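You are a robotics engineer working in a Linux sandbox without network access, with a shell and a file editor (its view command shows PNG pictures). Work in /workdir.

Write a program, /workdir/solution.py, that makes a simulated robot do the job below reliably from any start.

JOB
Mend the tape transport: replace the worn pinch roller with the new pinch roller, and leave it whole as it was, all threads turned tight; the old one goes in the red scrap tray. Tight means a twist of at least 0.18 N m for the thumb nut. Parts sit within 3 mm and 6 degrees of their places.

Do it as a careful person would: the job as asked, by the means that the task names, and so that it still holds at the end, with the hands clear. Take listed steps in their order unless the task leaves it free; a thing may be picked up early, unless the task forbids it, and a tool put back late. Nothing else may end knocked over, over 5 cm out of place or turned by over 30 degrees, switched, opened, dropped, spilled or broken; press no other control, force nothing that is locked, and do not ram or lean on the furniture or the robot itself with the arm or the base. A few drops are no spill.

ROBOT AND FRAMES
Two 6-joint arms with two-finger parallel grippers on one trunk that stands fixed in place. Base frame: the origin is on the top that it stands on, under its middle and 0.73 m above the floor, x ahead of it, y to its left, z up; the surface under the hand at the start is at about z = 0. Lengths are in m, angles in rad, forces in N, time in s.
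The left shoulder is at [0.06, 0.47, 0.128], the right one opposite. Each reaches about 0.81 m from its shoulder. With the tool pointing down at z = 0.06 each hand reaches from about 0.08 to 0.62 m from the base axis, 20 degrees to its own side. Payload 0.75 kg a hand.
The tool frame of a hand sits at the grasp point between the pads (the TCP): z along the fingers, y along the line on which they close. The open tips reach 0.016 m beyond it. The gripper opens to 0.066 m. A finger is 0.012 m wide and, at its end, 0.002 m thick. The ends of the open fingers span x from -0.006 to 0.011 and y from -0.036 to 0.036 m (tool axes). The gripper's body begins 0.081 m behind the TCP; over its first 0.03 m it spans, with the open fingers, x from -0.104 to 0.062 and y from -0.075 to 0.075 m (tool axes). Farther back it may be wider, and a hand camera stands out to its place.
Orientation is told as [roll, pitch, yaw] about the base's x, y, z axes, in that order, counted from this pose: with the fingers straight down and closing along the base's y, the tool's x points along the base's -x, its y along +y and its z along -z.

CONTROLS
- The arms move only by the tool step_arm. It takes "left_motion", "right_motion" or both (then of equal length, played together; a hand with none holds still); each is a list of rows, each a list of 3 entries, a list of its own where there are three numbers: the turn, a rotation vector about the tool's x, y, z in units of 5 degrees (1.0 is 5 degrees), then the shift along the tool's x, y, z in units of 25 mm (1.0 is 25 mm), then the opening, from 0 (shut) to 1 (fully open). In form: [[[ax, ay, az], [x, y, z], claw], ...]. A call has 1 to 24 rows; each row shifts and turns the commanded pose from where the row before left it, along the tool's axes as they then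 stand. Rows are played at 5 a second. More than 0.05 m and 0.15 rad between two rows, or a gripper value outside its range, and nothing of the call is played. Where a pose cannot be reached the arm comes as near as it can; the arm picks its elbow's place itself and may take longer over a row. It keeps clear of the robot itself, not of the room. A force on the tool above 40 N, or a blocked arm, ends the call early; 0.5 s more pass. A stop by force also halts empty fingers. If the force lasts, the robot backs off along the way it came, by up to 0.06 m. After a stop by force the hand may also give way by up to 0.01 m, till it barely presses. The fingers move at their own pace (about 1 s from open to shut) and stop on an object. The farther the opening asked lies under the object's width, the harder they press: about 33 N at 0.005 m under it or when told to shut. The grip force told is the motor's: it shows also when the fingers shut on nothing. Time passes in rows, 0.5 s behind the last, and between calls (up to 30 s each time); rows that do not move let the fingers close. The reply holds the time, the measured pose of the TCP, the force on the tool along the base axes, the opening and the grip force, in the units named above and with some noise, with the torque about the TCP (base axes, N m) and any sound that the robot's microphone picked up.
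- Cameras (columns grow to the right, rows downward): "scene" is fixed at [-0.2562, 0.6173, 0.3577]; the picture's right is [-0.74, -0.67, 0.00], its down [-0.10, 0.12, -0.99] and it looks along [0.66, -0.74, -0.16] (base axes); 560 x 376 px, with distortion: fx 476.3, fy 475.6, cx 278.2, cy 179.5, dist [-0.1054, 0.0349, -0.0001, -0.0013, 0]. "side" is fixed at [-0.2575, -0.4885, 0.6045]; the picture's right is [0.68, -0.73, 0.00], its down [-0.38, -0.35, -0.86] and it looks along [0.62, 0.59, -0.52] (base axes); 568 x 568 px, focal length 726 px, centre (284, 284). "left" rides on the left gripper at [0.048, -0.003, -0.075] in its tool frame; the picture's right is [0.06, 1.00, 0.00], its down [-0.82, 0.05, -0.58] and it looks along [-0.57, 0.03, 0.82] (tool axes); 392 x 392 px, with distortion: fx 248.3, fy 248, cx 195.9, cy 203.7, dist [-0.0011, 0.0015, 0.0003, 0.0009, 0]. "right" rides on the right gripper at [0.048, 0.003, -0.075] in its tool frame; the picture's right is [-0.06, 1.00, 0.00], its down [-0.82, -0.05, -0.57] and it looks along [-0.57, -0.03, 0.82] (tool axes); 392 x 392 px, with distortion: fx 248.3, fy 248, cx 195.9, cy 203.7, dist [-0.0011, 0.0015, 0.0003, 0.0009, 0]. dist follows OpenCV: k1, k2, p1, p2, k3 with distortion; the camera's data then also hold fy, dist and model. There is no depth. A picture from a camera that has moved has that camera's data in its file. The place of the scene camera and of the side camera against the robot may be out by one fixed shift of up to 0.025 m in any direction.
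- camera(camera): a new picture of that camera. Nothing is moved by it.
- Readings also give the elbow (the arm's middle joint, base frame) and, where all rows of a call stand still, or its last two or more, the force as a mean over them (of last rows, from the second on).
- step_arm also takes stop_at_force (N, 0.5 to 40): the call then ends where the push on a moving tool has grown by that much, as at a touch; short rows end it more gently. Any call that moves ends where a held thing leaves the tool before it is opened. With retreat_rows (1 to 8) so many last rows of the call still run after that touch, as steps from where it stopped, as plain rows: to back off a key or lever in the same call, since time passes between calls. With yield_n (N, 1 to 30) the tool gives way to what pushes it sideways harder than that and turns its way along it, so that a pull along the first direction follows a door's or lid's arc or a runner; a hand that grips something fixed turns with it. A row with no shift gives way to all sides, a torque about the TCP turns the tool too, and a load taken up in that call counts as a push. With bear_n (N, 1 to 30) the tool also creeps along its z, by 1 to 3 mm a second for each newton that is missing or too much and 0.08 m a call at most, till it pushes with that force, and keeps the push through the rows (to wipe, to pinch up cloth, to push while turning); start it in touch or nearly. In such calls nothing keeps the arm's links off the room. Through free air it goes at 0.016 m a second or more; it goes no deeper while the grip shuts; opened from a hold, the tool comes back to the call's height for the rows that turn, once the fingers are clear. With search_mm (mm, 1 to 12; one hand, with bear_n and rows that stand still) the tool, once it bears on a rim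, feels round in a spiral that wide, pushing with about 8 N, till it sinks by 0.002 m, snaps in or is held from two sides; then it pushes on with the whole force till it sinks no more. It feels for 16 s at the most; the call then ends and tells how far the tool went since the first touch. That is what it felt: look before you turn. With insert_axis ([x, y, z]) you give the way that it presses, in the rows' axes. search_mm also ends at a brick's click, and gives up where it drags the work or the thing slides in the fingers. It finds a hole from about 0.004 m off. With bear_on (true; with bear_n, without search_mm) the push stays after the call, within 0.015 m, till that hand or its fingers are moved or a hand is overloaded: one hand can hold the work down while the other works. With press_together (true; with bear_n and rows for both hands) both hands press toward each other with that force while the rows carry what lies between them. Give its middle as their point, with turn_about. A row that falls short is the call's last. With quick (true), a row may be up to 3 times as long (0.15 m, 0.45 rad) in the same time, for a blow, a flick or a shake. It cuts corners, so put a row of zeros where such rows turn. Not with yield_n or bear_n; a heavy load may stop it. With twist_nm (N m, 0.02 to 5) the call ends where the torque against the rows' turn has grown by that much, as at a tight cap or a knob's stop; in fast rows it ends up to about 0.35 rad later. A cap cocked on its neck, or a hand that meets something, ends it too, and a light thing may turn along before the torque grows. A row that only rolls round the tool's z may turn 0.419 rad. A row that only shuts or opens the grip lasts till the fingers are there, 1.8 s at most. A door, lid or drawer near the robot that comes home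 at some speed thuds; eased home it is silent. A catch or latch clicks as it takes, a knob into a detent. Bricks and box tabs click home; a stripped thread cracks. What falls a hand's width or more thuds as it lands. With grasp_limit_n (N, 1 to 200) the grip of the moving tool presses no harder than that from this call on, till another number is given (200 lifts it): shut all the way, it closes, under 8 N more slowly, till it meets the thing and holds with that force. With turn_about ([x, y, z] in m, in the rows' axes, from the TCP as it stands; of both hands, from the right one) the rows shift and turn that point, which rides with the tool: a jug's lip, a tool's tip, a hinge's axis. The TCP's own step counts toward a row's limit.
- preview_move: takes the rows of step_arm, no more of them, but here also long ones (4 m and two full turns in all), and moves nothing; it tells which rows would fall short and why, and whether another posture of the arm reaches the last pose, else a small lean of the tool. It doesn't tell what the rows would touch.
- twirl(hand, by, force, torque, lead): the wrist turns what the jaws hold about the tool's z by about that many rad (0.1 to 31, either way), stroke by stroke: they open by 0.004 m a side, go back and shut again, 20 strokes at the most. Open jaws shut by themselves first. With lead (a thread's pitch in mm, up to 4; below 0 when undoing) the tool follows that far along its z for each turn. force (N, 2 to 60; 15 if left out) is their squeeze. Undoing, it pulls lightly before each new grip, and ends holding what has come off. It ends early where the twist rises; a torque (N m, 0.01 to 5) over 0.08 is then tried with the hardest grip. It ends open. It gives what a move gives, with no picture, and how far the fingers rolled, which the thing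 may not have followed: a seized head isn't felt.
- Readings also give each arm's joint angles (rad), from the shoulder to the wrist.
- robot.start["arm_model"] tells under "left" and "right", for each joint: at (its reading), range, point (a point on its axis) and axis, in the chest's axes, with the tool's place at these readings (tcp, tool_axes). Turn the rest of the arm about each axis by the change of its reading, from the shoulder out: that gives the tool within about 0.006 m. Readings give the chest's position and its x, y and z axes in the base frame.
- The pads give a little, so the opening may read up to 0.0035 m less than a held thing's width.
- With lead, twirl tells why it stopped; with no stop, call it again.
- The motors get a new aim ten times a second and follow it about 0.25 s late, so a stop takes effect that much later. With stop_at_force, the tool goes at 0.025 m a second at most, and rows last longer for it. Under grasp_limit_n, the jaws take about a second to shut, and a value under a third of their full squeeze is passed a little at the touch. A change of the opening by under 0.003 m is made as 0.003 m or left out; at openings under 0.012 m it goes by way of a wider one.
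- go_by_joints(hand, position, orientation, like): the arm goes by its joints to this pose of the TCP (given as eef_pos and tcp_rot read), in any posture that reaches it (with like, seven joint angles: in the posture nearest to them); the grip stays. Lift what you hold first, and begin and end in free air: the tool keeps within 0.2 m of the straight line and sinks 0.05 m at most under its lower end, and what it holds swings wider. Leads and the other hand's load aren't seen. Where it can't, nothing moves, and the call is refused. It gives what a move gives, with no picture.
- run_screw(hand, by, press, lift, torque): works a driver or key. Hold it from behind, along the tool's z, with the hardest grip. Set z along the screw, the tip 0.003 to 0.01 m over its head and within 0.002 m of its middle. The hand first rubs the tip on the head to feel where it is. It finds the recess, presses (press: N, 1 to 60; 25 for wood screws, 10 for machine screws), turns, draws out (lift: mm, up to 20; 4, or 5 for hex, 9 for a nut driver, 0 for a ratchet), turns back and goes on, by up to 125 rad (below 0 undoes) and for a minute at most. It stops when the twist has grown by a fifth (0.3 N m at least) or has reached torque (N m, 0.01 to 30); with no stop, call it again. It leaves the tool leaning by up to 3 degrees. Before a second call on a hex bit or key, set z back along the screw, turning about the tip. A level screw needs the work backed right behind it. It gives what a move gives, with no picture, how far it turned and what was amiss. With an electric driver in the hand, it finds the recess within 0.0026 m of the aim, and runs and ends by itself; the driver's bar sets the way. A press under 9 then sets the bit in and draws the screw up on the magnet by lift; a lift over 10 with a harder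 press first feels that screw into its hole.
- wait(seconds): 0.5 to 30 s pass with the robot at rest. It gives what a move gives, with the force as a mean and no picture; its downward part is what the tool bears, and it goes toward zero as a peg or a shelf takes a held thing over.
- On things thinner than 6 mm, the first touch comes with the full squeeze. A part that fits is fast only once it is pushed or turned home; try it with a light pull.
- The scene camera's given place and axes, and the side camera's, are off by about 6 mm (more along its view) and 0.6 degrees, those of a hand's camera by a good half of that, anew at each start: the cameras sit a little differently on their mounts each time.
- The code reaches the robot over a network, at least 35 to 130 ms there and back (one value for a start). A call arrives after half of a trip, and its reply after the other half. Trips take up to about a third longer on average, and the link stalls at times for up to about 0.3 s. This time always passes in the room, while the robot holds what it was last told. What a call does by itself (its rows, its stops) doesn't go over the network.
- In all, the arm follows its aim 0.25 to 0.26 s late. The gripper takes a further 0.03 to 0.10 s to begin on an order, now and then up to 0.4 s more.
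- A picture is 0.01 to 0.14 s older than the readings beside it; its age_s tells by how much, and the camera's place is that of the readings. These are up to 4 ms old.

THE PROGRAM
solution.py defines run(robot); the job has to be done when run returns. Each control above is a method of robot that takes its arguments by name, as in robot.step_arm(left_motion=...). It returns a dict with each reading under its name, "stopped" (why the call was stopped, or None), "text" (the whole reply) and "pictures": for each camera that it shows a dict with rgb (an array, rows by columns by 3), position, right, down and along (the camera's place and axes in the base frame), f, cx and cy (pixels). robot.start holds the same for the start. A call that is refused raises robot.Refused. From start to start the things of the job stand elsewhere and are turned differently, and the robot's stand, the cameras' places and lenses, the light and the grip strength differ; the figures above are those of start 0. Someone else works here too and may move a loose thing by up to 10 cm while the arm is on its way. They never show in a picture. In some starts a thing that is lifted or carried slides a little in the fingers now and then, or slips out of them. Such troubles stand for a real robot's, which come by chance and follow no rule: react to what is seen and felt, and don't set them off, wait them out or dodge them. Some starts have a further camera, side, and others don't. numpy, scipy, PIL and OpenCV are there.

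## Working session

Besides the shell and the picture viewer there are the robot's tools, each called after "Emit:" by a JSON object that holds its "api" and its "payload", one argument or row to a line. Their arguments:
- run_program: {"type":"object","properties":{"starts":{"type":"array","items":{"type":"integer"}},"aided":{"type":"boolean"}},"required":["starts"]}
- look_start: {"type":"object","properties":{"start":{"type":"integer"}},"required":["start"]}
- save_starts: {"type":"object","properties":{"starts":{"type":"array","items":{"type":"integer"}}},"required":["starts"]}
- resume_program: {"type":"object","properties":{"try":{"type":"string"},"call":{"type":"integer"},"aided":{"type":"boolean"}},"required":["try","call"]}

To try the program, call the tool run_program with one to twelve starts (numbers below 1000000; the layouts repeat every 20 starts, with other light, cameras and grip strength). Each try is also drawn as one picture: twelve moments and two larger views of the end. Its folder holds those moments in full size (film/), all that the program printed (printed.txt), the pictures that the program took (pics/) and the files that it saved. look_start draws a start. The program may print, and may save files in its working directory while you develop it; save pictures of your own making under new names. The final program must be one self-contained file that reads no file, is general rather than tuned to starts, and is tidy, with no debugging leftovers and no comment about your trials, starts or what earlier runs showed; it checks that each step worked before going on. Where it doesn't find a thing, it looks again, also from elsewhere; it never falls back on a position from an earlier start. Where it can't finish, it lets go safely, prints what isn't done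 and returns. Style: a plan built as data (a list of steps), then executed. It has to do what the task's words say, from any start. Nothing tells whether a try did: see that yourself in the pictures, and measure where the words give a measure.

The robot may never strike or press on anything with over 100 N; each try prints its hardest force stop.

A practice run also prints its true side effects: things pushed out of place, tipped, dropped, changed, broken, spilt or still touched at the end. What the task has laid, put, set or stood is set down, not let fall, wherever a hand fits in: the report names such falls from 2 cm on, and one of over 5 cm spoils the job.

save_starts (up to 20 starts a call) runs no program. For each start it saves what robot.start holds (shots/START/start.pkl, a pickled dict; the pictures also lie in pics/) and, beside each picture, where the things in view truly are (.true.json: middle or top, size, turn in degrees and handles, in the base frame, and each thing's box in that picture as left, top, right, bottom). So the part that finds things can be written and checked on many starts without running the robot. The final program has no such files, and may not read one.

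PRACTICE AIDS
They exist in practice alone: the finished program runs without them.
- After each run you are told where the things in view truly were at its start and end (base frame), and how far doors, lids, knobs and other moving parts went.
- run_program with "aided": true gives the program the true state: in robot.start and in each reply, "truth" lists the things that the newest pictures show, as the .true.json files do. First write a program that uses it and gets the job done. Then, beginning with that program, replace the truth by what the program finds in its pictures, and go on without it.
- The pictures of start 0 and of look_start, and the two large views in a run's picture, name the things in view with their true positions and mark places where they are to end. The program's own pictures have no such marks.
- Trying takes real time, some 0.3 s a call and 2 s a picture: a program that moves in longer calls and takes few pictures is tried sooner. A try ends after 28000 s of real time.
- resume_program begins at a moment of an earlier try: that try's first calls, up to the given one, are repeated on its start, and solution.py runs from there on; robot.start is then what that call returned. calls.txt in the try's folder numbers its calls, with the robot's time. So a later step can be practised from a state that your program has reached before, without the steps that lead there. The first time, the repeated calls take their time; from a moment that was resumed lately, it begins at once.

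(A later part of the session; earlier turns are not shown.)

```bash
cd /workdir; cat src/a_geometry.py src/b_vision.py
```

```text
"""Replaces the pinch roller of a tape transport, guided by the two hand cameras.

The transport, its parts and the board are models of boxes and discs, fitted to the edges in the
pictures. The same fits correct the arms' readings. The job itself is the list PLAN at the end.
"""

import cv2
import numpy as np
from scipy.linalg import block_diag
from scipy.ndimage import maximum_filter
from scipy.signal import fftconvolve
from scipy.spatial.transform import Rotation


class Trouble(Exception):
    """A step did not work."""


# ---------------------------------------------------------------- poses

DOWN = np.diag([-1.0, 1.0, -1.0])
TURN = 2 * np.pi
inv = np.linalg.inv
norm = np.linalg.norm


def turn(vector):
    return cv2.Rodrigues(np.asarray(vector, float))[0]


def turn_vector(matrix):
    return Rotation.from_matrix(matrix).as_rotvec()


def pose(position=(0, 0, 0), axes=np.eye(3)):
    result = np.eye(4)
    result[:3, :3], result[:3, 3] = axes, position
    return result


def level(x, y, z, yaw=0.0):
    return pose((x, y, z), turn((0, 0, yaw)))


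def hand(x, y, z, yaw=0.0):
    """A tool pose with the fingers straight down."""
    return level(x, y, z, yaw) @ pose(axes=DOWN)


def yaw_of(frame):
    return np.arctan2(-frame[0, 1], frame[1, 1])


def tilt_of(frame):
    return np.arccos(min(1.0, abs(frame[2, 2])))


def wrapped(angle):
    return (angle + np.pi) % TURN - np.pi


def nudged(frame, change):
    """The frame shifted by change[:3] and turned about its origin by change[3:]."""
    return pose(frame[:3, 3] + change[:3], turn(change[3:]) @ frame[:3, :3])


def raised(frame, height):
    return pose(frame[:3, 3] + (0, 0, height), frame[:3, :3])


def difference(goal, frame):
    return np.r_[goal[:3, 3] - frame[:3, 3], turn_vector(goal[:3, :3] @ frame[:3, :3].T)]


def carry(frame, points):
    return np.asarray(points) @ frame[:3, :3].T + frame[:3, 3]


def spread(shift, angle, frame=np.eye(4)):
    """Covariance of a pose from the deviations of its shifts and turns along the frame's axes."""
    axes = np.kron(np.eye(2), frame[:3, :3])
    return axes @ np.diag(np.r_[np.broadcast_to(shift, 3), np.broadcast_to(angle, 3)] ** 2) @ axes.T


# ---------------------------------------------------------------- shapes


class Box:
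    def __init__(self, x, y, size_x, size_y, foot, top, step=0.005, drawn=True):
        self.low = np.array([x - size_x / 2, y - size_y / 2, foot])
        self.high = np.array([x + size_x / 2, y + size_y / 2, top])
        self.middle, self.radius, self.top = np.array([x, y]), np.hypot(size_x, size_y) / 2, top
        self.step, self.drawn = step, drawn

    def edges(self, eye):
        """Points and directions along the edges that face the eye."""
        ends, facing = (self.low, self.high), (eye < self.low, eye > self.high)
        found = [np.zeros((0, 6))]
        for along, b, c in ((0, 1, 2), (1, 0, 2), (2, 0, 1)):
            count = max(1 if along == 2 else 5, int((self.high - self.low)[along] / self.step))
            for i, j in ((0, 0), (0, 1), (1, 0), (1, 1)):
                if facing[i][b] or facing[j][c]:
                    line = np.zeros((count, 6))
                    line[:, :3] = self.low + np.outer((np.arange(count) + 0.5) / count, self.high - self.low)
                    line[:, b], line[:, c], line[:, 3 + along] = ends[i][b], ends[j][c], 1
                    found.append(line)
        return np.vstack(found)

    def hides(self, eye, points):
        ray = points - eye + 1e-9
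        a, b = (self.low - eye) / ray, (self.high - eye) / ray
        enter, leave = np.minimum(a, b).max(1), np.maximum(a, b).min(1)
        return (enter < leave) & (enter < 0.997) & (leave > 0)

    def distance(self, points):
        return np.maximum(self.low - points, points - self.high).max(1)


class Rim(Box):
    """The outside of an open box: it is seen, but things can be in it."""

    def distance(self, points):
        return np.ones(len(points))

    def hides(self, eye, points):
        return np.zeros(len(points), bool)


class Disc:
    """An upright cylinder; rings are the radii of further circles on its top."""

    def __init__(self, x, y, radius, foot, top, rings=(), drawn=True):
        self.middle, self.radius, self.foot, self.top = np.array([x, y]), radius, foot, top
        self.rings, self.drawn = rings, drawn

    def edges(self, eye):
        def circle(radius, z, angles):
            c, s = np.cos(angles), np.sin(angles)
            return np.c_[self.middle[0] + radius * c, self.middle[1] + radius * s, z + 0 * c, -s, c, 0 * c]

        def around(radius):
            return np.linspace(0, TURN, int(6 + 2200 * radius), endpoint=False)

        found = [circle(radius, self.top, around(radius)) for radius in (self.radius, *self.rings)]
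        away = eye[:2] - self.middle
        if norm(away) > 1.2 * self.radius and self.top - self.foot > 0.002:
            toward, half = np.arctan2(away[1], away[0]), np.arccos(self.radius / norm(away))
            angles = around(self.radius) - np.pi
            found.append(circle(self.radius, self.foot, toward + angles[np.abs(angles) < half]))
            for z in np.arange(self.foot + 0.002, self.top - 0.001, 0.003):
                sides = circle(self.radius, z, toward + np.array([-half, half]))
                sides[:, 3:] = 0, 0, 1
                found.append(sides)
        return np.vstack(found)

    def hides(self, eye, points):
        ray, start = points - eye + 1e-9, eye[:2] - self.middle
        a, b = (ray[:, :2] ** 2).sum(1), ray[:, :2] @ start
        root = np.sqrt(np.maximum(b * b - a * (start @ start - (0.98 * self.radius) ** 2), 0))
        z0, z1 = (self.foot - eye[2]) / ray[:, 2], (self.top - eye[2]) / ray[:, 2]
        enter = np.maximum((-b - root) / a, np.minimum(z0, z1))
        leave = np.minimum((-b + root) / a, np.maximum(z0, z1))
        return (enter < leave) & (enter < 0.997) & (leave > 0)

    def distance(self, points):
        return np.max([norm(points[:, :2] - self.middle, axis=1) - self.radius,
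                       self.foot - points[:, 2], points[:, 2] - self.top], 0)


class Body:
    """A rigid thing. It may ride on a carrier: the board, the deck or a hand.

    `tint` is how much redder and bluer than the board its top looks, as logarithms.
    """

    def __init__(self, name, shapes, tint=None):
        self.name, self.shapes, self.tint = name, shapes, tint
        self.radius, self.height = shapes[0].radius, max(shape.top for shape in shapes)
        self.face = next(shape for shape in shapes if shape.drawn)
        self.round = isinstance(self.face, Disc)
        self.carrier, self.local = None, np.eye(4)

    @property
    def frame(self):
        return self.local if self.carrier is None else self.carrier.frame @ self.local

    def put(self, frame, carrier=None):
        self.carrier, self.local = carrier, frame if carrier is None else inv(carrier.frame) @ frame

    def edges(self, eye, frame):
        eye = carry(inv(frame), eye)
        found = np.vstack([shape.edges(eye) for shape in self.shapes if shape.drawn])
        return np.c_[carry(frame, found[:, :3]), found[:, 3:] @ frame[:3, :3].T]

    def hides(self, eye, points, frame):
        back = inv(frame)
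        eye, points = carry(back, eye), carry(back, points)
        return np.any([shape.hides(eye, points) for shape in self.shapes], 0)

    def top_points(self, scales):
        """Points on the top face, along its outline shrunk by each scale."""
        rim = self.face.edges(np.array([0, 0, 1.0]))[:, :3]
        rim = rim[norm(rim[:, :2], axis=1) > 0.9 * self.radius] if self.round else rim
        return np.vstack([rim * (scale, scale, 1) for scale in scales])

    def distance(self, points):
        points = carry(inv(self.frame), points)
        return np.min([shape.distance(points) for shape in self.shapes], 0)


# ---------------------------------------------------------------- pictures

TIP = 0.0164
STILL = spread(1e-6, 1e-6)


class Fingers(Body):
    """The edges near both fingertips, each with the dark finger on its left."""

    def __init__(self, opening):
        super().__init__("fingers", [Disc(0, 0, 0, 0, 0)])
        lines = []
        for side in (-1, 1):
            y = side * opening / 2
            for start, way, steps, sense in (
                    ((0.0086, y, TIP), (-1, 0, 0), np.linspace(0.002, 0.0075, 8), 1),
                    ((-0.00086, y, TIP), (-0.2255, side * 0.03, -1), np.linspace(0.002, 0.016, 10), 1),
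                    ((0.0086, y + side * 0.0033, TIP), (0.253, side * 0.251, -1), np.linspace(0.002, 0.012, 10), -1)):
                lines.append(np.c_[start + np.outer(steps, way), np.tile(way, (len(steps), 1)) * -side * sense])
        self.lines = np.vstack(lines)

    def edges(self, eye, frame):
        return self.lines


class Fit:
    """Poses fitted to a picture: the camera's first, then one for each group of bodies."""

    def __init__(self, frames, covariance, surprise, pixels, hits, owners):
        self.frames, self.covariance = frames, covariance
        self.pixels, self.hits, self.owners = pixels, hits, owners
        self.support = hits.sum() / max(len(hits), 1)
        self.merit = 2 * hits.sum() - len(hits) - surprise


class View:
    """One picture of a hand camera, whose pose in the base frame is `camera`."""

    def __init__(self, picture):
        self.rgb = picture["rgb"]
        self.image = cv2.GaussianBlur(self.rgb.astype(np.float32), (0, 0), 0.7)
        self.focal = np.array([picture["f"], picture.get("fy", picture["f"])])
        self.centre = np.array([picture["cx"], picture["cy"]])
        self.dist = np.array(picture.get("dist", np.zeros(5)), float)
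        axes = np.array([picture["right"], picture["down"], picture["along"]]).T
        self.camera = pose(picture["position"], turn(turn_vector(axes)))
        self.free = np.ones(self.rgb.shape[:2], bool)

    def project(self, points, camera=None):
        seen = carry(inv(self.camera if camera is None else camera), points)
        x, y = (seen[..., i] / np.maximum(seen[..., 2], 1e-3) for i in (0, 1))
        k1, k2, p1, p2, k3 = self.dist
        r2 = np.minimum(x * x + y * y, 4)
        gain = 1 + r2 * (k1 + r2 * (k2 + r2 * k3))
        pixels = np.stack([x * gain + 2 * p1 * x * y + p2 * (r2 + 2 * x * x),
                           y * gain + 2 * p2 * x * y + p1 * (r2 + 2 * y * y)], -1)
        return np.clip(self.centre + self.focal * pixels, -3000, 3000)

    def shows(self, pixels):
        height, width = self.free.shape
        u, v = pixels[..., 0], pixels[..., 1]
        inside = (u > 2) & (v > 2) & (u < width - 3) & (v < height - 3)
        return inside & self.free[np.where(inside, v, 0).astype(int), np.where(inside, u, 0).astype(int)]

    def sample(self, pixels):
        pixels = np.asarray(pixels, np.float32)
        return cv2.remap(self.image, pixels[..., 0], pixels[..., 1], cv2.INTER_LINEAR,
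                         borderMode=cv2.BORDER_REPLICATE)

    def hide_fingers(self, mount, opening):
        covered = np.zeros(self.free.shape, np.uint8)
        finger = [(0.0095, 0, TIP), (-0.001, 0, TIP), (0.009, 0.002, TIP), (-0.001, 0.002, TIP),
                  (-0.021, 0.001, -0.06), (-0.021, 0.022, -0.06), (0.023, 0.002, -0.04), (0.023, 0.017, -0.04)]
        knuckle = [(x, y, z) for x, z in ((0.02, -0.034), (0.033, -0.044), (0.03, -0.052), (0.0, -0.06))
                   for y in (0.002, 0.03)]
        for side in (-1, 1):
            for corners in (finger, knuckle):
                outline = self.project((np.array(corners) + (0, opening / 2, 0)) * (1, side, 1), mount)
                cv2.fillConvexPoly(covered, cv2.convexHull(outline.astype(np.int32)), 1)
        self.free = cv2.dilate(covered, np.ones((7, 7))) == 0

    def crossings(self, pixels, normals, reach, dark_to_light=False):
        """Offsets and strengths of the colour steps along each normal."""
        offsets = np.arange(-reach - 1.5, reach + 1.6, 0.5)
        along = normals[:, ::-1] * (-1, 1)
        line = pixels[:, None] + offsets[:, None] * normals[:, None]
        profile = sum(self.sample(line + t * along[:, None]) for t in (-1.5, 0, 1.5)) / 3
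        change = profile[:, 4:] - profile[:, :-4]
        grey = change.mean(2)
        if dark_to_light:
            size = np.maximum(grey, 0)
        else:
            size = np.sqrt(grey ** 2 + 1.5 * ((change - grey[..., None]) ** 2).sum(2))
        before, here, after = size[:, :-2], size[:, 1:-1], size[:, 2:]
        strength = here / (2 * np.sqrt(profile[:, 3:-3].mean(2) + 6))
        strength *= (here >= before) & (here > after) & (strength > 0.3)
        fine = np.clip(0.25 * (before - after) / np.minimum(before - 2 * here + after, -1e-6), -0.5, 0.5)
        return offsets[3:-3] + fine, np.minimum(strength, 1.5)

    def outline(self, groups, others, frames):
        """The edges that the picture should show, and the number of the group that each belongs to."""
        eye = frames[0][:3, 3]
        placed = [(owner, body, frames[owner] @ inv(group[0].frame) @ body.frame)
                  for owner, group in enumerate(groups, 1) for body in group]
        edges = [body.edges(eye, frame) for _, body, frame in placed]
        owners = np.repeat([owner for owner, _, _ in placed], [len(found) for found in edges])
        edges = np.vstack(edges)
        seen = self.shows(self.project(edges[:, :3], frames[0]))
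        for _, body, frame in placed + [(0, body, body.frame) for body in others]:
            seen[seen] = ~body.hides(eye, edges[seen, :3], frame)
        return edges[seen], owners[seen]

    def align(self, groups, others, covariance, reaches, start=0.0, **options):
        """Shifts the camera and each group of bodies until their edges lie on the picture's."""
        def shifted():
            return [nudged(frame, change) for frame, change in zip(guess, drift.reshape(-1, 6))]

        guess = [self.camera] + [group[0].frame for group in groups]
        prior, drift = inv(covariance), np.zeros(len(covariance)) + start
        for reach in reaches:
            frames = shifted()
            edges, owners = self.outline(groups, others, frames)
            if len(edges) < 8:
                return Fit(guess, covariance, 0, np.zeros((0, 2)), np.zeros(0, bool), np.zeros(0, int))
            points = edges[:, :3]
            pixels = self.project(points, frames[0])
            along = self.project(points + 1e-5 * edges[:, 3:], frames[0]) - pixels
            normals = along[:, ::-1] * (1, -1) / (norm(along, axis=1, keepdims=True) + 1e-12)
            offsets, strength = self.crossings(pixels, normals, reach, **options)
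            pull = np.stack([((self.project(points + 1e-5 * e, frames[0]) - pixels) * normals).sum(1) / 1e-5
                             for e in np.eye(3)], 1)
            slope = np.hstack([np.c_[pull, np.cross(points - frame[:3, 3], pull)] * ((owners == i)[:, None] if i else -1)
                               for i, frame in enumerate(frames)])
            change = np.zeros(len(drift))
            for scale in np.geomspace(0.6 * reach, max(0.7, reach / 6), 6):
                weights = strength * np.exp(-0.5 * ((offsets - (slope @ change)[:, None]) / scale) ** 2)
                total = weights.sum(1)
                aim = (weights * offsets).sum(1) / (total + 1e-9)
                trust = total / (total + 0.15) / max(scale, 1.2) ** 2
                information = slope.T @ (trust[:, None] * slope) + prior
                change = np.linalg.solve(information, slope.T @ (trust * aim) - prior @ drift)
            drift = drift + change
        return Fit(shifted(), inv(information), drift @ prior @ drift,
                   pixels + normals * (slope @ change)[:, None], total > 0.2, owners)

    def search(self, groups, others, covariance, tries, reaches=(12, 7, 4, 3), **options):
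        """The best of several fits that begin at poses scattered about the guess."""
        scatter = np.random.default_rng(0).multivariate_normal(np.zeros(len(covariance)), covariance, tries)
        fits = [self.align(groups, others, covariance, (4, 3), **options)]
        fits += [self.align(groups, others, covariance, reaches, start * (i > 0), **options)
                 for i, start in enumerate(scatter)]
        return max(fits, key=lambda fit: fit.merit)

    def locate(self, body, others, doubt, tries=1, reaches=(7, 4, 3)):
        """Fits one body while the camera stays."""
        others = [other for other in others if other is not body]
        return self.search([[body]], others, block_diag(STILL, doubt), tries, reaches)

    def edge_map(self, grid, height, blur):
        """The edges on a level plane, as complex numbers at twice their normals' angles."""
        pixels = self.project(np.dstack([grid, np.full(grid.shape[:2], height)]))
        image = self.sample(pixels)
        change = np.gradient(image, axis=0) + 1j * np.gradient(image, axis=1)
        grey = change.mean(2)
        field = grey ** 2 + 1.5 * ((change - grey[..., None]) ** 2).sum(2)
        strength = np.clip(np.sqrt(np.abs(field) / (image.mean(2) + 6)) - 0.15, 0, 0.6)
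        field *= strength * self.shows(pixels) / (np.abs(field) + 1e-9)
        return cv2.GaussianBlur(field.real, (0, 0), blur) + 1j * cv2.GaussianBlur(field.imag, (0, 0), blur)

    def sweep(self, faces, centre, span, yaws, cell, blur):
        """Places (x, y, yaw) near the centre where the top faces, as (shape, height), match; best first."""
        axis = np.arange(-span, span, cell)
        grid = np.stack(np.meshgrid(centre[0] + axis, centre[1] + axis, indexing="ij"), -1)
        scores = np.zeros((len(yaws), len(axis), len(axis)))
        for shape, height in faces:
            field, rim = self.edge_map(grid, height, blur), shape.edges(np.r_[shape.middle, 1.0])
            half = int(norm(rim[:, :2], axis=1).max() / cell) + 2
            for score, yaw in zip(scores, yaws):
                spots, ways = (np.exp(1j * yaw) * (rim[:, i] + 1j * rim[:, i + 1]) for i in (0, 3))
                stencil = np.zeros((2 * half + 1, 2 * half + 1), complex)
                cells = [half - np.round(part / cell).astype(int) for part in (spots.real, spots.imag)]
                np.add.at(stencil, tuple(cells), -np.conj(ways) ** 2)
                score += fftconvolve(field, stencil, "same").real
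        peaks = np.argwhere((scores == maximum_filter(scores, (3, 9, 9))) & (scores > 0.25 * scores.max()))
        peaks = peaks[np.argsort(-scores[tuple(peaks.T)])]
        return [(*grid[i, j], yaws[k]) for k, i, j in peaks[:40]]

    def colour(self, points, others):
        """Median colour of those points that can be seen, or None."""
        pixels = self.project(points)
        seen = self.shows(pixels)
        for body in others:
            seen &= ~body.hides(self.camera[:3, 3], points, body.frame)
        return np.median(self.sample(pixels[seen][None])[0], 0) if seen.sum() > 5 else None
```

```bash
cd /workdir; cat src/c_arm.py src/d_world.py
```

```text
# ---------------------------------------------------------------- arms

JOINTS = [0, 1, 3, 4, 5, 6]
FULL_OPENING = 0.066
DEAD_BAND = np.array([0.003, 0.0175, 0.0075, 0.003, 0.004, 0.003])
STIFFNESS = np.array([43, 265, 227, 10.4, 37, 10.4])
WRIST_LIMIT, HAND_LENGTH, FULL_STRETCH = 3.0, 0.2, 0.596
WANDER = spread(0.0007, 0.003)


class Arm:
    """One arm with soft joints, steered in the base frame.

    Its `errors` are learnt from its pictures: offsets of the joints, of the tool and of the arm's
    foot, and a remainder that holds only near the present pose.
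    """

    def __init__(self, robot, side):
        self.robot, self.side = robot, side
        start = robot.start
        model = start["arm_model"][side]
        chest = pose(start["chest position"], np.array(start["chest axes"], float).T)
        self.zero = np.array(model["at"])[JOINTS]
        self.limits = np.array(model["range"])[JOINTS]
        self.axes = np.array(model["axis"])[JOINTS] @ chest[:3, :3].T
        self.axes /= norm(self.axes, axis=1, keepdims=True)
        self.pivots = carry(chest, np.array(model["point"])[JOINTS])
        self.home = chest @ pose(model["tcp"], turn(turn_vector(np.array(model["tool_axes"]).T)))
        self.roll_sense = np.sign(self.axes[5] @ self.home[:3, 2])
        self.note(start)
        self.told_mount = self.mount = inv(self.told) @ View(start["pictures"][side]).camera
        self.errors, self.strain = np.zeros(24), np.zeros(6)
        self.acquainted, self.board_colour = False, None
        self.claw = min(1.0, self.opening / FULL_OPENING)

    # kinematics

    def forward(self, joints):
        """The tool's pose and its Jacobian, as the robot reckons them."""
        frame, axes, pivots = np.eye(4), [], []
        for axis, pivot, angle in zip(self.axes, self.pivots, joints - self.zero):
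            axes.append(frame[:3, :3] @ axis)
            pivots.append(carry(frame, pivot))
            rotation = turn(axis * angle)
            frame = frame @ pose(pivot - rotation @ pivot, rotation)
        frame = frame @ self.home
        return frame, np.c_[np.cross(axes, frame[:3, 3] - pivots), axes].T

    def true_pose(self, joints, errors=None):
        """The same with the errors allowed for."""
        errors = self.errors if errors is None else errors
        frame, jacobian = self.forward(joints + errors[:6])
        foot, tool = nudged(np.eye(4), errors[12:18]), nudged(np.eye(4), errors[6:12])
        return nudged(foot @ frame @ tool, errors[18:]), jacobian

    @staticmethod
    def solve(model, goal, joints):
        """Joints at which model(joints) is the goal, and whether they were found."""
        for _ in range(40):
            frame, jacobian = model(joints)
            miss = difference(goal, frame)
            if np.abs(miss).max() < 1e-5:
                return joints, True
            step = np.linalg.solve(jacobian.T @ jacobian + 1e-5 * np.eye(6), jacobian.T @ miss)
            joints = joints + step * min(1, 0.3 / np.abs(step).max())
        return joints, False

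    @property
    def frame(self):
        return self.true_pose(self.joints)[0]

    # readings

    def note(self, reply):
        self.reply = reply
        axes = Rotation.from_euler("xyz", reply[self.side + "_tcp_rot"]).as_matrix() @ DOWN
        self.told = pose(reply[self.side + "_eef_pos"], axes)
        self.joints = self.solve(self.forward, self.told, np.array(reply[self.side + "_joint angles"])[JOINTS])[0]
        self.opening = reply[self.side + "_gripper_width"]

    def first_doubt(self):
        """Covariance of the errors before any picture."""
        joints = 0.03 ** 2 * np.eye(6)
        shift = self.forward(self.joints)[1][:3]
        gain = joints @ shift.T @ inv(shift @ joints @ shift.T + 0.007 ** 2 * np.eye(3))
        return block_diag(joints - gain @ shift @ joints, spread(0.0004, 0.006), spread(0.0015, 0.003), WANDER)

    def picture(self):
        view = View(self.robot.camera(camera=self.side)["pictures"][self.side])
        joints = self.solve(self.forward, view.camera @ inv(self.told_mount), self.joints)[0]
        self.joints, self.strain = joints, self.strain + self.joints - joints
        if self.mount is self.told_mount and self.opening > FULL_OPENING - 0.002:
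            self.find_fingers(view)
        view.arm, view.camera = self, self.frame @ self.mount
        view.hide_fingers(self.mount, self.opening)
        return view

    def find_fingers(self, view):
        """Measures where the camera truly sits against the fingertips."""
        view.camera = self.told_mount
        fit = view.search([[Fingers(self.opening)]], [], block_diag(spread(0.003, 1e-5), STILL), 6, dark_to_light=True)
        if fit.support > 0.8:
            self.mount = fit.frames[0]

    def camera_slope(self):
        """How the camera's pose changes with each of the errors."""
        camera = self.frame @ self.mount
        return np.stack([difference(self.true_pose(self.joints, self.errors + 1e-5 * e)[0] @ self.mount, camera)
                         for e in np.eye(24)], 1) / 1e-5

    # motion

    def play(self, track, touching=False, force=0.0, boldness=1.0, roll_step=0.415, **options):
        """Leads the joints through the track, pushing each through its dead band first.

        The track holds joint angles, and plain numbers where the opening is to change. With a force the
        hand also bears up (or down, below zero) on its way. Returns whether it was played to its end.
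        """
        began = last = self.joints
        asked, rows = self.forward(last + self.strain)[0], []
        strain, moving = np.clip(self.strain, -DEAD_BAND, DEAD_BAND), np.zeros(6)
        bend = self.true_pose(self.joints)[1][2] * force / STIFFNESS * (0, 1, 1, 0, 0, 0)
        for entry in [last] * bool(norm(strain - self.strain) > 0.003 and not force) + list(track):
            if np.isscalar(entry):
                self.claw = float(np.clip(entry / FULL_OPENING, 0, 1))
                rows.append([[0, 0, 0], [0, 0, 0], self.claw])
                continue
            way = entry - last
            if way[5] and not way[:5].any():
                goal = asked @ pose(axes=turn((0, 0, way[5] * self.roll_sense)))
                shift, angle = np.zeros(3), np.array([0, 0, way[5] * self.roll_sense])
                parts = np.ceil(abs(way[5]) / roll_step)
            else:
                push = np.clip(np.abs(way) / 0.001, 0, 1)
                strain = strain + boldness * push * (np.sign(way) * DEAD_BAND - strain)
                moving = np.where(push > 0.5, np.sign(way), moving)
                goal = self.forward(entry + strain + bend)[0]
                step = inv(asked) @ goal
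                shift, angle = step[:3, 3], turn_vector(step[:3, :3])
                parts = max(1, np.ceil(norm(shift) / 0.049), np.ceil(norm(angle) / 0.148))
            for i in range(int(parts)):
                rows.append([(np.degrees(angle / parts) / 5).tolist(),
                             (turn(-angle * i / parts) @ shift / parts / 0.025).tolist(), self.claw])
            asked, last = goal, entry
        for first in range(0, len(rows), 24):
            self.note(self.robot.step_arm(**{self.side + "_motion": rows[first:first + 24]}, **options))
            if self.reply["stopped"]:
                self.strain = np.zeros(6)
                return False
        self.strain = self.solve(self.forward, asked, last)[0] - self.joints
        if not touching:
            slid = (np.abs(self.joints - began) > 0.002) & (moving != 0)
            self.strain = np.where(slid, moving * DEAD_BAND, np.clip(self.strain, -DEAD_BAND, DEAD_BAND))
        return True

    def reach(self, goal, near=None):
        """Joints that put the tool at the goal."""
        joints, reached = self.solve(self.true_pose, goal, self.joints if near is None else near)
        if not reached:
            raise Trouble(f"the {self.side} arm cannot reach {goal[:3, 3].round(3)}")
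        return joints

    def stretch(self, frame):
        """Distance from the shoulder to the wrist when the fingers work on something at this place."""
        return norm(frame[:3, 3] + (0, 0, HAND_LENGTH + 0.035) - self.pivots[1])

    def drawn_in(self, goal):
        """The goal, moved level toward the shoulder as far as it lies out of reach."""
        offset = goal[:3, 3] + (0, 0, HAND_LENGTH) - self.pivots[1]
        share = np.sqrt(max(FULL_STRETCH ** 2 - offset[2] ** 2, 0.01)) / norm(offset[:2])
        return nudged(goal, np.r_[offset[:2] * min(0, share - 1), np.zeros(4)])

    def wrist_for(self, goal):
        """The wrist's angle at the goal, counted anticlockwise from above."""
        bearing, bearing_now = (np.arctan2(*(frame[:2, 3] - self.pivots[0, :2])[::-1]) for frame in (goal, self.frame))
        return wrapped(self.wrist + yaw_of(goal) - yaw_of(self.frame) - bearing + bearing_now)

    def track(self, legs):
        """Joints, row by row, along straight legs given as (tool pose, speed)."""
        frame, joints, track = self.frame, self.joints, []
        for goal, speed in legs:
            goal = self.drawn_in(goal)
            shift, swing = goal[:3, 3] - frame[:3, 3], wrapped(yaw_of(goal) - yaw_of(frame))
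            wrist = self.reach(hand(*goal[:3, 3], yaw_of(frame)), joints)[5] - self.roll_sense * swing
            swing += self.roll_sense * (wrist - wrapped(wrist))
            lean = turn_vector(turn((0, 0, -swing)) @ goal[:3, :3] @ frame[:3, :3].T)
            count = max(1, int(np.ceil(max(norm(shift) / (0.2 * speed), (abs(swing) + norm(lean)) / 0.135))))
            steps = np.ones(count) if count < 3 else np.r_[0.5, np.ones(count - 1), 0.4, 0.1]
            for part in np.cumsum(steps) / steps.sum():
                axes = turn((0, 0, part * swing)) @ turn(part * lean) @ frame[:3, :3]
                joints = self.reach(pose(frame[:3, 3] + part * shift, axes), joints)
                joints[5] = np.clip(joints[5], -WRIST_LIMIT, WRIST_LIMIT)
                track.append(joints)
            frame = goal
        return track

    def move(self, *legs, opening=None, **options):
        if opening is not None:
            self.claw = float(np.clip(opening / FULL_OPENING, 0, 1))
        track = self.track(legs)
        return self.play(track + track[-1:], **options)

    def settle(self, goal, within, height_within=0.0015, point=(0, 0, 0), lever=0.03):
        """Trims a point of the tool onto its goal, mostly with the joints that stick least.

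        The lever is how far from that point a turn about the upright matters.
        """
        weights = np.array([1, 1, within / height_within, 0.04, 0.04, 1.5 * lever])
        for attempt in range(5):
            frame, jacobian = self.true_pose(self.joints)
            miss = difference(goal @ pose(point), frame @ pose(point))
            if (norm(miss[:2]) < within and abs(miss[2]) < height_within and norm(miss[3:5]) < 0.025
                    and abs(miss[5]) * lever < within):
                return
            jacobian[:3] += np.cross(jacobian[3:].T, frame[:3, :3] @ point).T
            options = []
            for used in ([0, 4, 5], [0, 1, 4, 5], [0, 1, 2, 3, 4, 5]):
                step = np.zeros(6)
                step[used] = np.linalg.lstsq(weights[:, None] * jacobian[:, used], weights * miss, rcond=None)[0]
                options.append((norm(weights * (miss - jacobian @ step)) + 0.6 * within * len(used), step))
            step = min(options, key=lambda option: option[0])[1]
            if not self.play([self.joints + 0.9 * step], boldness=0.9 ** attempt):
                return

    def rolled(self, angle, joints=None):
        """The joints with the wrist alone set to this angle."""
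        return np.r_[(self.joints if joints is None else joints)[:5], -self.roll_sense * angle]

    @property
    def wrist(self):
        return -self.roll_sense * self.joints[5]

    def twist(self, lead):
        """Sets the wrist's aim this far ahead of where it stands, which makes a known torque."""
        rows = [[[0, 0, np.degrees(-lead - self.strain[5] * self.roll_sense) / 5], [0, 0, 0], self.claw]]
        aim = self.rolled(self.wrist + lead)[5]
        self.note(self.robot.step_arm(**{self.side + "_motion": rows + [[[0, 0, 0], [0, 0, 0], self.claw]] * 2}))
        self.strain[5] = 0 if self.reply["stopped"] else aim - self.joints[5]

    def grip(self, opening):
        return self.play([opening], touching=True)


# ---------------------------------------------------------------- the things

BOARD_TOP, DECK_TOP, STUD_TOP, POST_STEP, POST_TOP, TRAY_FLOOR = 0.009, 0.045, 0.122, 0.065, 0.071, 0.004
STUDS = {"left": (0.0, 0.082), "right": (0.0, -0.082)}
POST = (-0.014, -0.028)


class Part(Body):
    """A part that slides onto upright pins of the deck.

    `seat` is its place there, `entries` the heights at which it meets the pins and their steps,
    `width` what the grip reads on it, and `tips` how high above its underside the fingertips take it.
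    """

    def __init__(self, name, shapes, tint, seat, entries, width, tips=0.003):
        super().__init__(name, shapes, tint)
        self.seat, self.entries, self.width, self.tips = level(*seat), entries, width, tips
        self.holes = np.array([(0, 0, 0)] if self.round else [(*stud, 0) for stud in STUDS.values()])
        self.untouched = True


def make_deck():
    shapes = [Box(0, 0, 0.1493, 0.239, 0.011, 0.0447, 0.006),
              Box(0.015, 0.030, 0.016, 0.058, DECK_TOP, 0.060, drawn=False),
              Disc(0.009, POST[1], 0.003, DECK_TOP, 0.072, drawn=False),
              Disc(*POST, 0.004, DECK_TOP, POST_STEP, drawn=False),
              Disc(*POST, 0.0025, POST_STEP, POST_TOP, drawn=False)]
    for side in (-1, 1):
        shapes += [Disc(0.0527, side * 0.085, 0.0181, DECK_TOP, 0.0505),
                   Disc(0.0527, side * 0.085, 0.004, 0.0505, 0.063, drawn=False),
                   Disc(0.065, side * 0.110, 0.0032, DECK_TOP, 0.046),
                   Disc(-0.065, side * 0.110, 0.0032, DECK_TOP, 0.046)]
    for stud in STUDS.values():
        shapes += [Disc(*stud, 0.0107, DECK_TOP, 0.052),
                   Disc(*stud, 0.007, 0.052, 0.076, drawn=False),
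                   Disc(*stud, 0.011, 0.076, 0.081),
                   Disc(*stud, 0.003, 0.081, STUD_TOP)]
    return Body("tape transport", shapes)


def make_tray():
    walls = [Box(side * 0.039, 0, 0.003, 0.081, 0, 0.021, drawn=False) for side in (-1, 1)]
    walls += [Box(0, side * 0.039, 0.081, 0.003, 0, 0.021, drawn=False) for side in (-1, 1)]
    floor = Box(0, 0, 0.08, 0.08, 0, TRAY_FLOOR, drawn=False)
    return Body("scrap tray", [floor, Rim(0, 0, 0.082, 0.082, 0.001, 0.0215, 0.004)] + walls, (0.77, 0.24))


def make_parts():
    def holes(top):
        return [Disc(*stud, 0.0038, top - 0.001, top) for stud in STUDS.values()]

    cover = [Box(0, 0, 0.0557, 0.2075, 0, 0.0124)] + holes(0.0124)
    shield = [Box(0, 0, 0.0514, 0.2, 0, 0.0043), Box(0, 0, 0.0074, 0.0695, 0.0043, 0.0147, 0.01)] + holes(0.0043)
    roller = [Disc(0, 0, 0.017, 0, 0.0163, (0.0087,))]
    nut = [Disc(0, 0, 0.01365, 0.0044, 0.0144, (0.0031,))]
    spacer = [Disc(0, 0, 0.0091, 0, 0.0142, (0.0036,))]
    parts = [Part("cover", cover, (-0.1, 0.2), (0, 0, 0.099), [STUD_TOP], 0.055),
             Part("shield", shield, (0.35, -0.35), (0, 0, 0.081), [STUD_TOP], 0.0074, 0.0065),
             Part("cap", [Disc(0, 0, 0.012, 0, 0.0103)], (-0.1, 0.15), (*POST, POST_STEP), [POST_TOP], 0.023, 0.0025),
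             Part("worn roller", roller, (0.15, -0.1), (*POST, 0.048), [POST_TOP, POST_STEP], 0.0328),
             Part("new roller", roller, (-0.25, 0.45), (*POST, 0.048), [POST_TOP, POST_STEP], 0.0325)]
    for side, stud in STUDS.items():
        parts += [Part(f"{side} nut", nut, (0.2, -0.7), (*stud, 0.111), [STUD_TOP], 0.0269),
                  Part(f"{side} spacer", spacer, (-0.75, 1.0), (*stud, 0.085), [STUD_TOP], 0.0168)]
    return {part.name: part for part in parts}


class World:
    """What is believed about the arms and the things, kept up to date from the pictures.

    `doubt` is the covariance of the left arm's errors, the right arm's, and the poses of board and deck.
    """

    BLOCKS = {"left": slice(0, 24), "right": slice(24, 48)}
    FIXED, DECK = slice(48, 60), slice(54, 60)

    def __init__(self, arms):
        self.arms, self.last_seen = arms, {}
        self.board = Body("board", [Box(0, 0, 0.32, 0.66, 0, BOARD_TOP, 0.012)])
        self.deck, self.tray, self.parts = make_deck(), make_tray(), make_parts()
        for part in self.parts.values():
            if part.name != "new roller":
                part.carrier, part.local = self.deck, part.seat
        self.doubt = block_diag(*[arm.first_doubt() for arm in arms.values()], np.zeros((12, 12)))

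    def bodies(self):
        things = [self.tray, *self.parts.values()]
        return [self.board, self.deck] + [thing for thing in things if thing.carrier is not None]

    def held_by(self, arm):
        return next((part for part in self.parts.values() if part.carrier is arm), None)

    def is_loose(self, body):
        return body.carrier is self.board

    def loosen(self, block, doubt):
        self.doubt[block, block] += doubt

    def shake_deck(self, shift):
        """Allows for the deck having slid about this far on the board."""
        self.loosen(self.DECK, spread((shift, shift, 0), (0, 0, 8 * shift)))

    # the camera against board and deck

    def forget_remainder(self, arm):
        """The arm's local error fades as it moves away from where it last looked."""
        gone = norm(difference(arm.frame, self.last_seen.get(arm.side, arm.frame)) * np.repeat([1, 0.1], 3))
        keep, block = 0.9 * np.exp(-gone / 0.1), slice(self.BLOCKS[arm.side].stop - 6, self.BLOCKS[arm.side].stop)
        fade = np.ones(60)
        fade[block] = keep
        arm.errors[18:] *= keep
        self.doubt *= np.outer(fade, fade)
        self.loosen(block, (1 - keep ** 2) * WANDER)
        self.last_seen[arm.side] = arm.frame

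    def slope(self, arm):
        slope = np.zeros((18, 60))
        slope[:6, self.BLOCKS[arm.side]], slope[6:, self.FIXED] = arm.camera_slope(), np.eye(12)
        return slope

    def fit_scene(self, view, arm, tries, reaches=(12, 7, 4, 3)):
        """Fits camera, board and deck together."""
        whole = [self.deck] + [part for part in self.parts.values() if part.carrier is self.deck and part.untouched]
        others = [body for body in self.bodies()[1:] if body not in whole]
        slope = self.slope(arm)
        return view.search([[self.board], whole], others, slope @ self.doubt @ slope.T, tries, reaches)

    @staticmethod
    def convincing(fit):
        on_deck = fit.hits[fit.owners == 2]
        return fit.hits.sum() >= 20 and fit.support > 0.6 and (len(on_deck) < 30 or on_deck.mean() > 0.6)

    def learn(self, view, arm, fit):
        slope = self.slope(arm)
        before = slope @ self.doubt @ slope.T
        gain = self.doubt @ slope.T @ inv(before)
        self.doubt = self.doubt - gain @ (before - fit.covariance) @ gain.T
        self.doubt = (self.doubt + self.doubt.T) / 2
        for _ in range(3):
            now = arm.frame @ arm.mount, self.board.frame, self.deck.frame
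            change = gain @ np.concatenate([difference(*pair) for pair in zip(fit.frames, now)])
            for side, block in self.BLOCKS.items():
                self.arms[side].errors += change[block]
            for body, shift in zip((self.board, self.deck), change[self.FIXED].reshape(2, 6)):
                body.put(nudged(body.frame, shift))
        view.camera = arm.frame @ arm.mount

    def look(self, arm):
        """Takes a picture and learns from it. The view is `puzzling` if it shows something else than expected."""
        self.forget_remainder(arm)
        self.shake_deck(0.0002)
        view = arm.picture()
        fit = self.fit_scene(view, arm, 1 if arm.acquainted else 20)
        if not self.convincing(fit) and len(fit.hits) >= 30:
            doubt = self.doubt.copy()
            self.shake_deck(0.006)
            self.loosen(slice(self.BLOCKS[arm.side].stop - 6, self.BLOCKS[arm.side].stop), 9 * WANDER)
            fit = self.fit_scene(view, arm, 20, (20, 12, 7, 4, 3))
            if not self.convincing(fit):
                self.doubt = doubt
        view.puzzling = len(fit.hits) >= 30 and not self.convincing(fit)
        if self.convincing(fit):
            self.learn(view, arm, fit)
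            arm.acquainted = True
        return view

    def find_transport(self, view, arm):
        """Searches a whole picture for the transport on its board. Returns whether it is there."""
        cover = self.parts["cover"]
        faces = [(self.board.shapes[0], BOARD_TOP), (self.deck.shapes[0], DECK_TOP),
                 (cover.shapes[0], cover.seat[2, 3] + cover.height)]
        together = np.kron(np.ones((2, 2)), spread((0.015, 0.015, 0.001), (0.002, 0.002, 0.06)))
        self.doubt[self.FIXED, self.FIXED] = together + block_diag(STILL, spread((0.001, 0.001, 1e-4), (1e-3, 1e-3, 0.005)))
        fits = []
        for x, y, yaw in view.sweep(faces, (0.35, 0), 0.5, np.radians(np.arange(-60, 61, 5)), 0.004, 1.5)[:6]:
            for body in (self.board, self.deck):
                body.put(level(x, y, 0, yaw))
            fits.append((self.fit_scene(view, arm, 4, (20, 12, 7, 4, 3)), self.deck.frame))
        fit, frame = max(fits, key=lambda pair: pair[0].merit, default=(None, None))
        if fit is None or fit.support < 0.7 or fit.hits[fit.owners == 2].sum() < 100:
            return False
        for body in (self.board, self.deck):
            body.put(frame)
        self.learn(view, arm, fit)
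        return True

    # single things

    def floors(self, thing):
        """The bodies that the thing could lie on, with the heights of their tops over the table."""
        flat = [body for body in self.bodies() if not body.round and body is not thing
                and body.carrier not in self.arms.values()]
        return [(body, (inv(self.board.frame) @ body.frame)[2, 3] + body.shapes[0].top) for body in flat]

    def floor_at(self, thing, x, y):
        """Height of what the thing would lie on at this place of the board's frame."""
        def over(body):
            point = carry(inv(body.frame) @ self.board.frame, (x, y, 0))
            return np.all(np.abs(point[:2]) < body.shapes[0].high[:2])

        return max([top for body, top in self.floors(thing) if over(body)], default=0.0)

    def ways_to_lie(self, thing, x, y, yaw, floor):
        """Poses, in the board's frame and each with its doubt, of a thing seen there at that level."""
        flat = spread((0.004, 0.004, 0.0006), (0.004, 0.004, 0.001 if thing.round else 0.06))
        ways = [(level(x, y, floor, yaw), flat)] if abs(self.floor_at(thing, x, y) - floor) < 0.002 else []
        beyond = np.abs((x, y)) - self.board.face.high[:2]
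        if thing.round and floor == BOARD_TOP and -0.008 < beyond.max() < thing.radius:
            outward = np.r_[np.sign((x, y)) * (beyond == beyond.max()), 0]
            lean = np.arcsin(min(0.8, BOARD_TOP / (1.3 * thing.radius)))
            axes = turn(np.cross((0, 0, 1), outward) * lean)
            ways.append((pose((x, y, thing.radius * np.sin(lean)) - axes[:, 2] * (1, 1, 0) * thing.height, axes),
                         spread((0.004, 0.004, 0.0015), (0.03, 0.03, 0.001)) + spread(0, 0.1 * np.abs(outward[[1, 0, 2]]))))
        return ways

    def looks_like(self, view, thing, frame):
        """Whether the colour at this pose is the thing's."""
        points = carry(self.board.frame, self.board.top_points((0.3, 0.5, 0.7, 0.9)))
        board = view.colour(points[norm(points - frame[:3, 3], axis=1) > 1.2 * thing.radius], self.bodies()[1:])
        colour = view.colour(carry(frame, thing.top_points((0.7, 0.85))), [body for body in self.bodies() if body is not thing])
        if board is not None:
            view.arm.board_colour = board
        if colour is None or view.arm.board_colour is None:
            return colour is not None
        ratio = np.log((colour + 3) / (view.arm.board_colour + 3))
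        self.ratio = ratio
        return norm(ratio[[0, 2]] - ratio[1] - thing.tint) < 0.55

    def accept(self, view, thing, fits):
        """Takes over the best of the fits that show the thing lying loose. Returns whether there is one."""
        for fit in sorted(fits, key=lambda fit: -fit.merit):
            inside = carry(fit.frames[1], thing.top_points((0, 0.3, 0.6)) * (1, 1, 0) + (0, 0, 0.003))
            clash = any(body.distance(inside).min() < -0.001 for body in self.bodies()
                        if body is not thing and not self.is_loose(body))
            if fit.support > 0.72 and fit.hits.sum() >= 28 and not clash and self.looks_like(view, thing, fit.frames[1]):
                thing.put(fit.frames[1], self.board)
                return True
        return False

    def refit(self, view, thing):
        """Looks for a loose thing just where it is thought to lie."""
        lean = 0.03 if tilt_of(inv(self.board.frame) @ thing.frame) > 0.1 else 0.003
        doubt = spread((0.004, 0.004, 0.0005), (lean, lean, 0.001 if thing.round else 0.05))
        return any(self.accept(view, thing, [view.locate(thing, self.bodies(), doubt, tries)]) for tries in (2, 12))

    def find(self, view, thing, centre, span):
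        """Searches the picture for a loose thing, within the span of a point of the base frame."""
        known, back = (thing.carrier, thing.local), inv(self.board.frame)
        yaws = [0.0] if thing.round else yaw_of(thing.frame) + np.radians(np.arange(-90, 90, 5))
        fits = []
        floors = {0.0, BOARD_TOP}
        if isinstance(thing, Part) and not thing.untouched:
            floors |= {round(top, 3) for _, top in self.floors(thing)}
        for floor in floors:
            face = [(thing.face, self.board.frame[2, 3] + floor + thing.face.top)]
            ways = []
            for x, y, yaw in view.sweep(face, centre, span, yaws, 0.0015 if thing.round else 0.003, 1.0):
                x, y, _ = carry(back, (x, y, floor))
                ways += self.ways_to_lie(thing, x, y, yaw - yaw_of(self.board.frame), floor)
            for frame, doubt in ways[:6]:
                thing.put(self.board.frame @ frame, self.board)
                fits.append(view.locate(thing, self.bodies(), doubt, 2))
        thing.carrier, thing.local = known
        return self.accept(view, thing, fits)

    def refit_held(self, view, arm, part):
        """Measures how the part sits in the fingers. Returns whether it was seen there."""
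        if any(rider.carrier is part for rider in self.parts.values()):
            return True
        for slide, swing, tries in ((0.0015, 0.01 if part.round else 0.03, 2), (0.005, 0.2, 40)):
            doubt = spread((slide, 0.0003, slide), (0.004, swing, 0.001 if part.round else 0.006), arm.frame)
            fit = view.locate(part, self.bodies(), doubt, tries)
            if fit.support > (0.8 if tries == 2 else 0.7) and fit.hits.sum() >= 14:
                part.put(fit.frames[1], arm)
                return True
        return False

    def gap_to_seat(self, view, part):
        """How far above its seat a part on the pins is seen, or None where it is not seen."""
        part.put(self.deck.frame @ part.seat, self.deck)
        doubt = spread((0.0006, 0.0006, 0.005), (0.01, 0.01, 0.001) if part.round else (0.04, 0.01, 0.006), part.frame)
        fit = view.locate(part, self.bodies(), doubt, 12)
        if fit.support < 0.7 or fit.hits.sum() < 14:
            return None
        return carry(inv(part.frame) @ fit.frames[1], part.holes)[:, 2].max()
```

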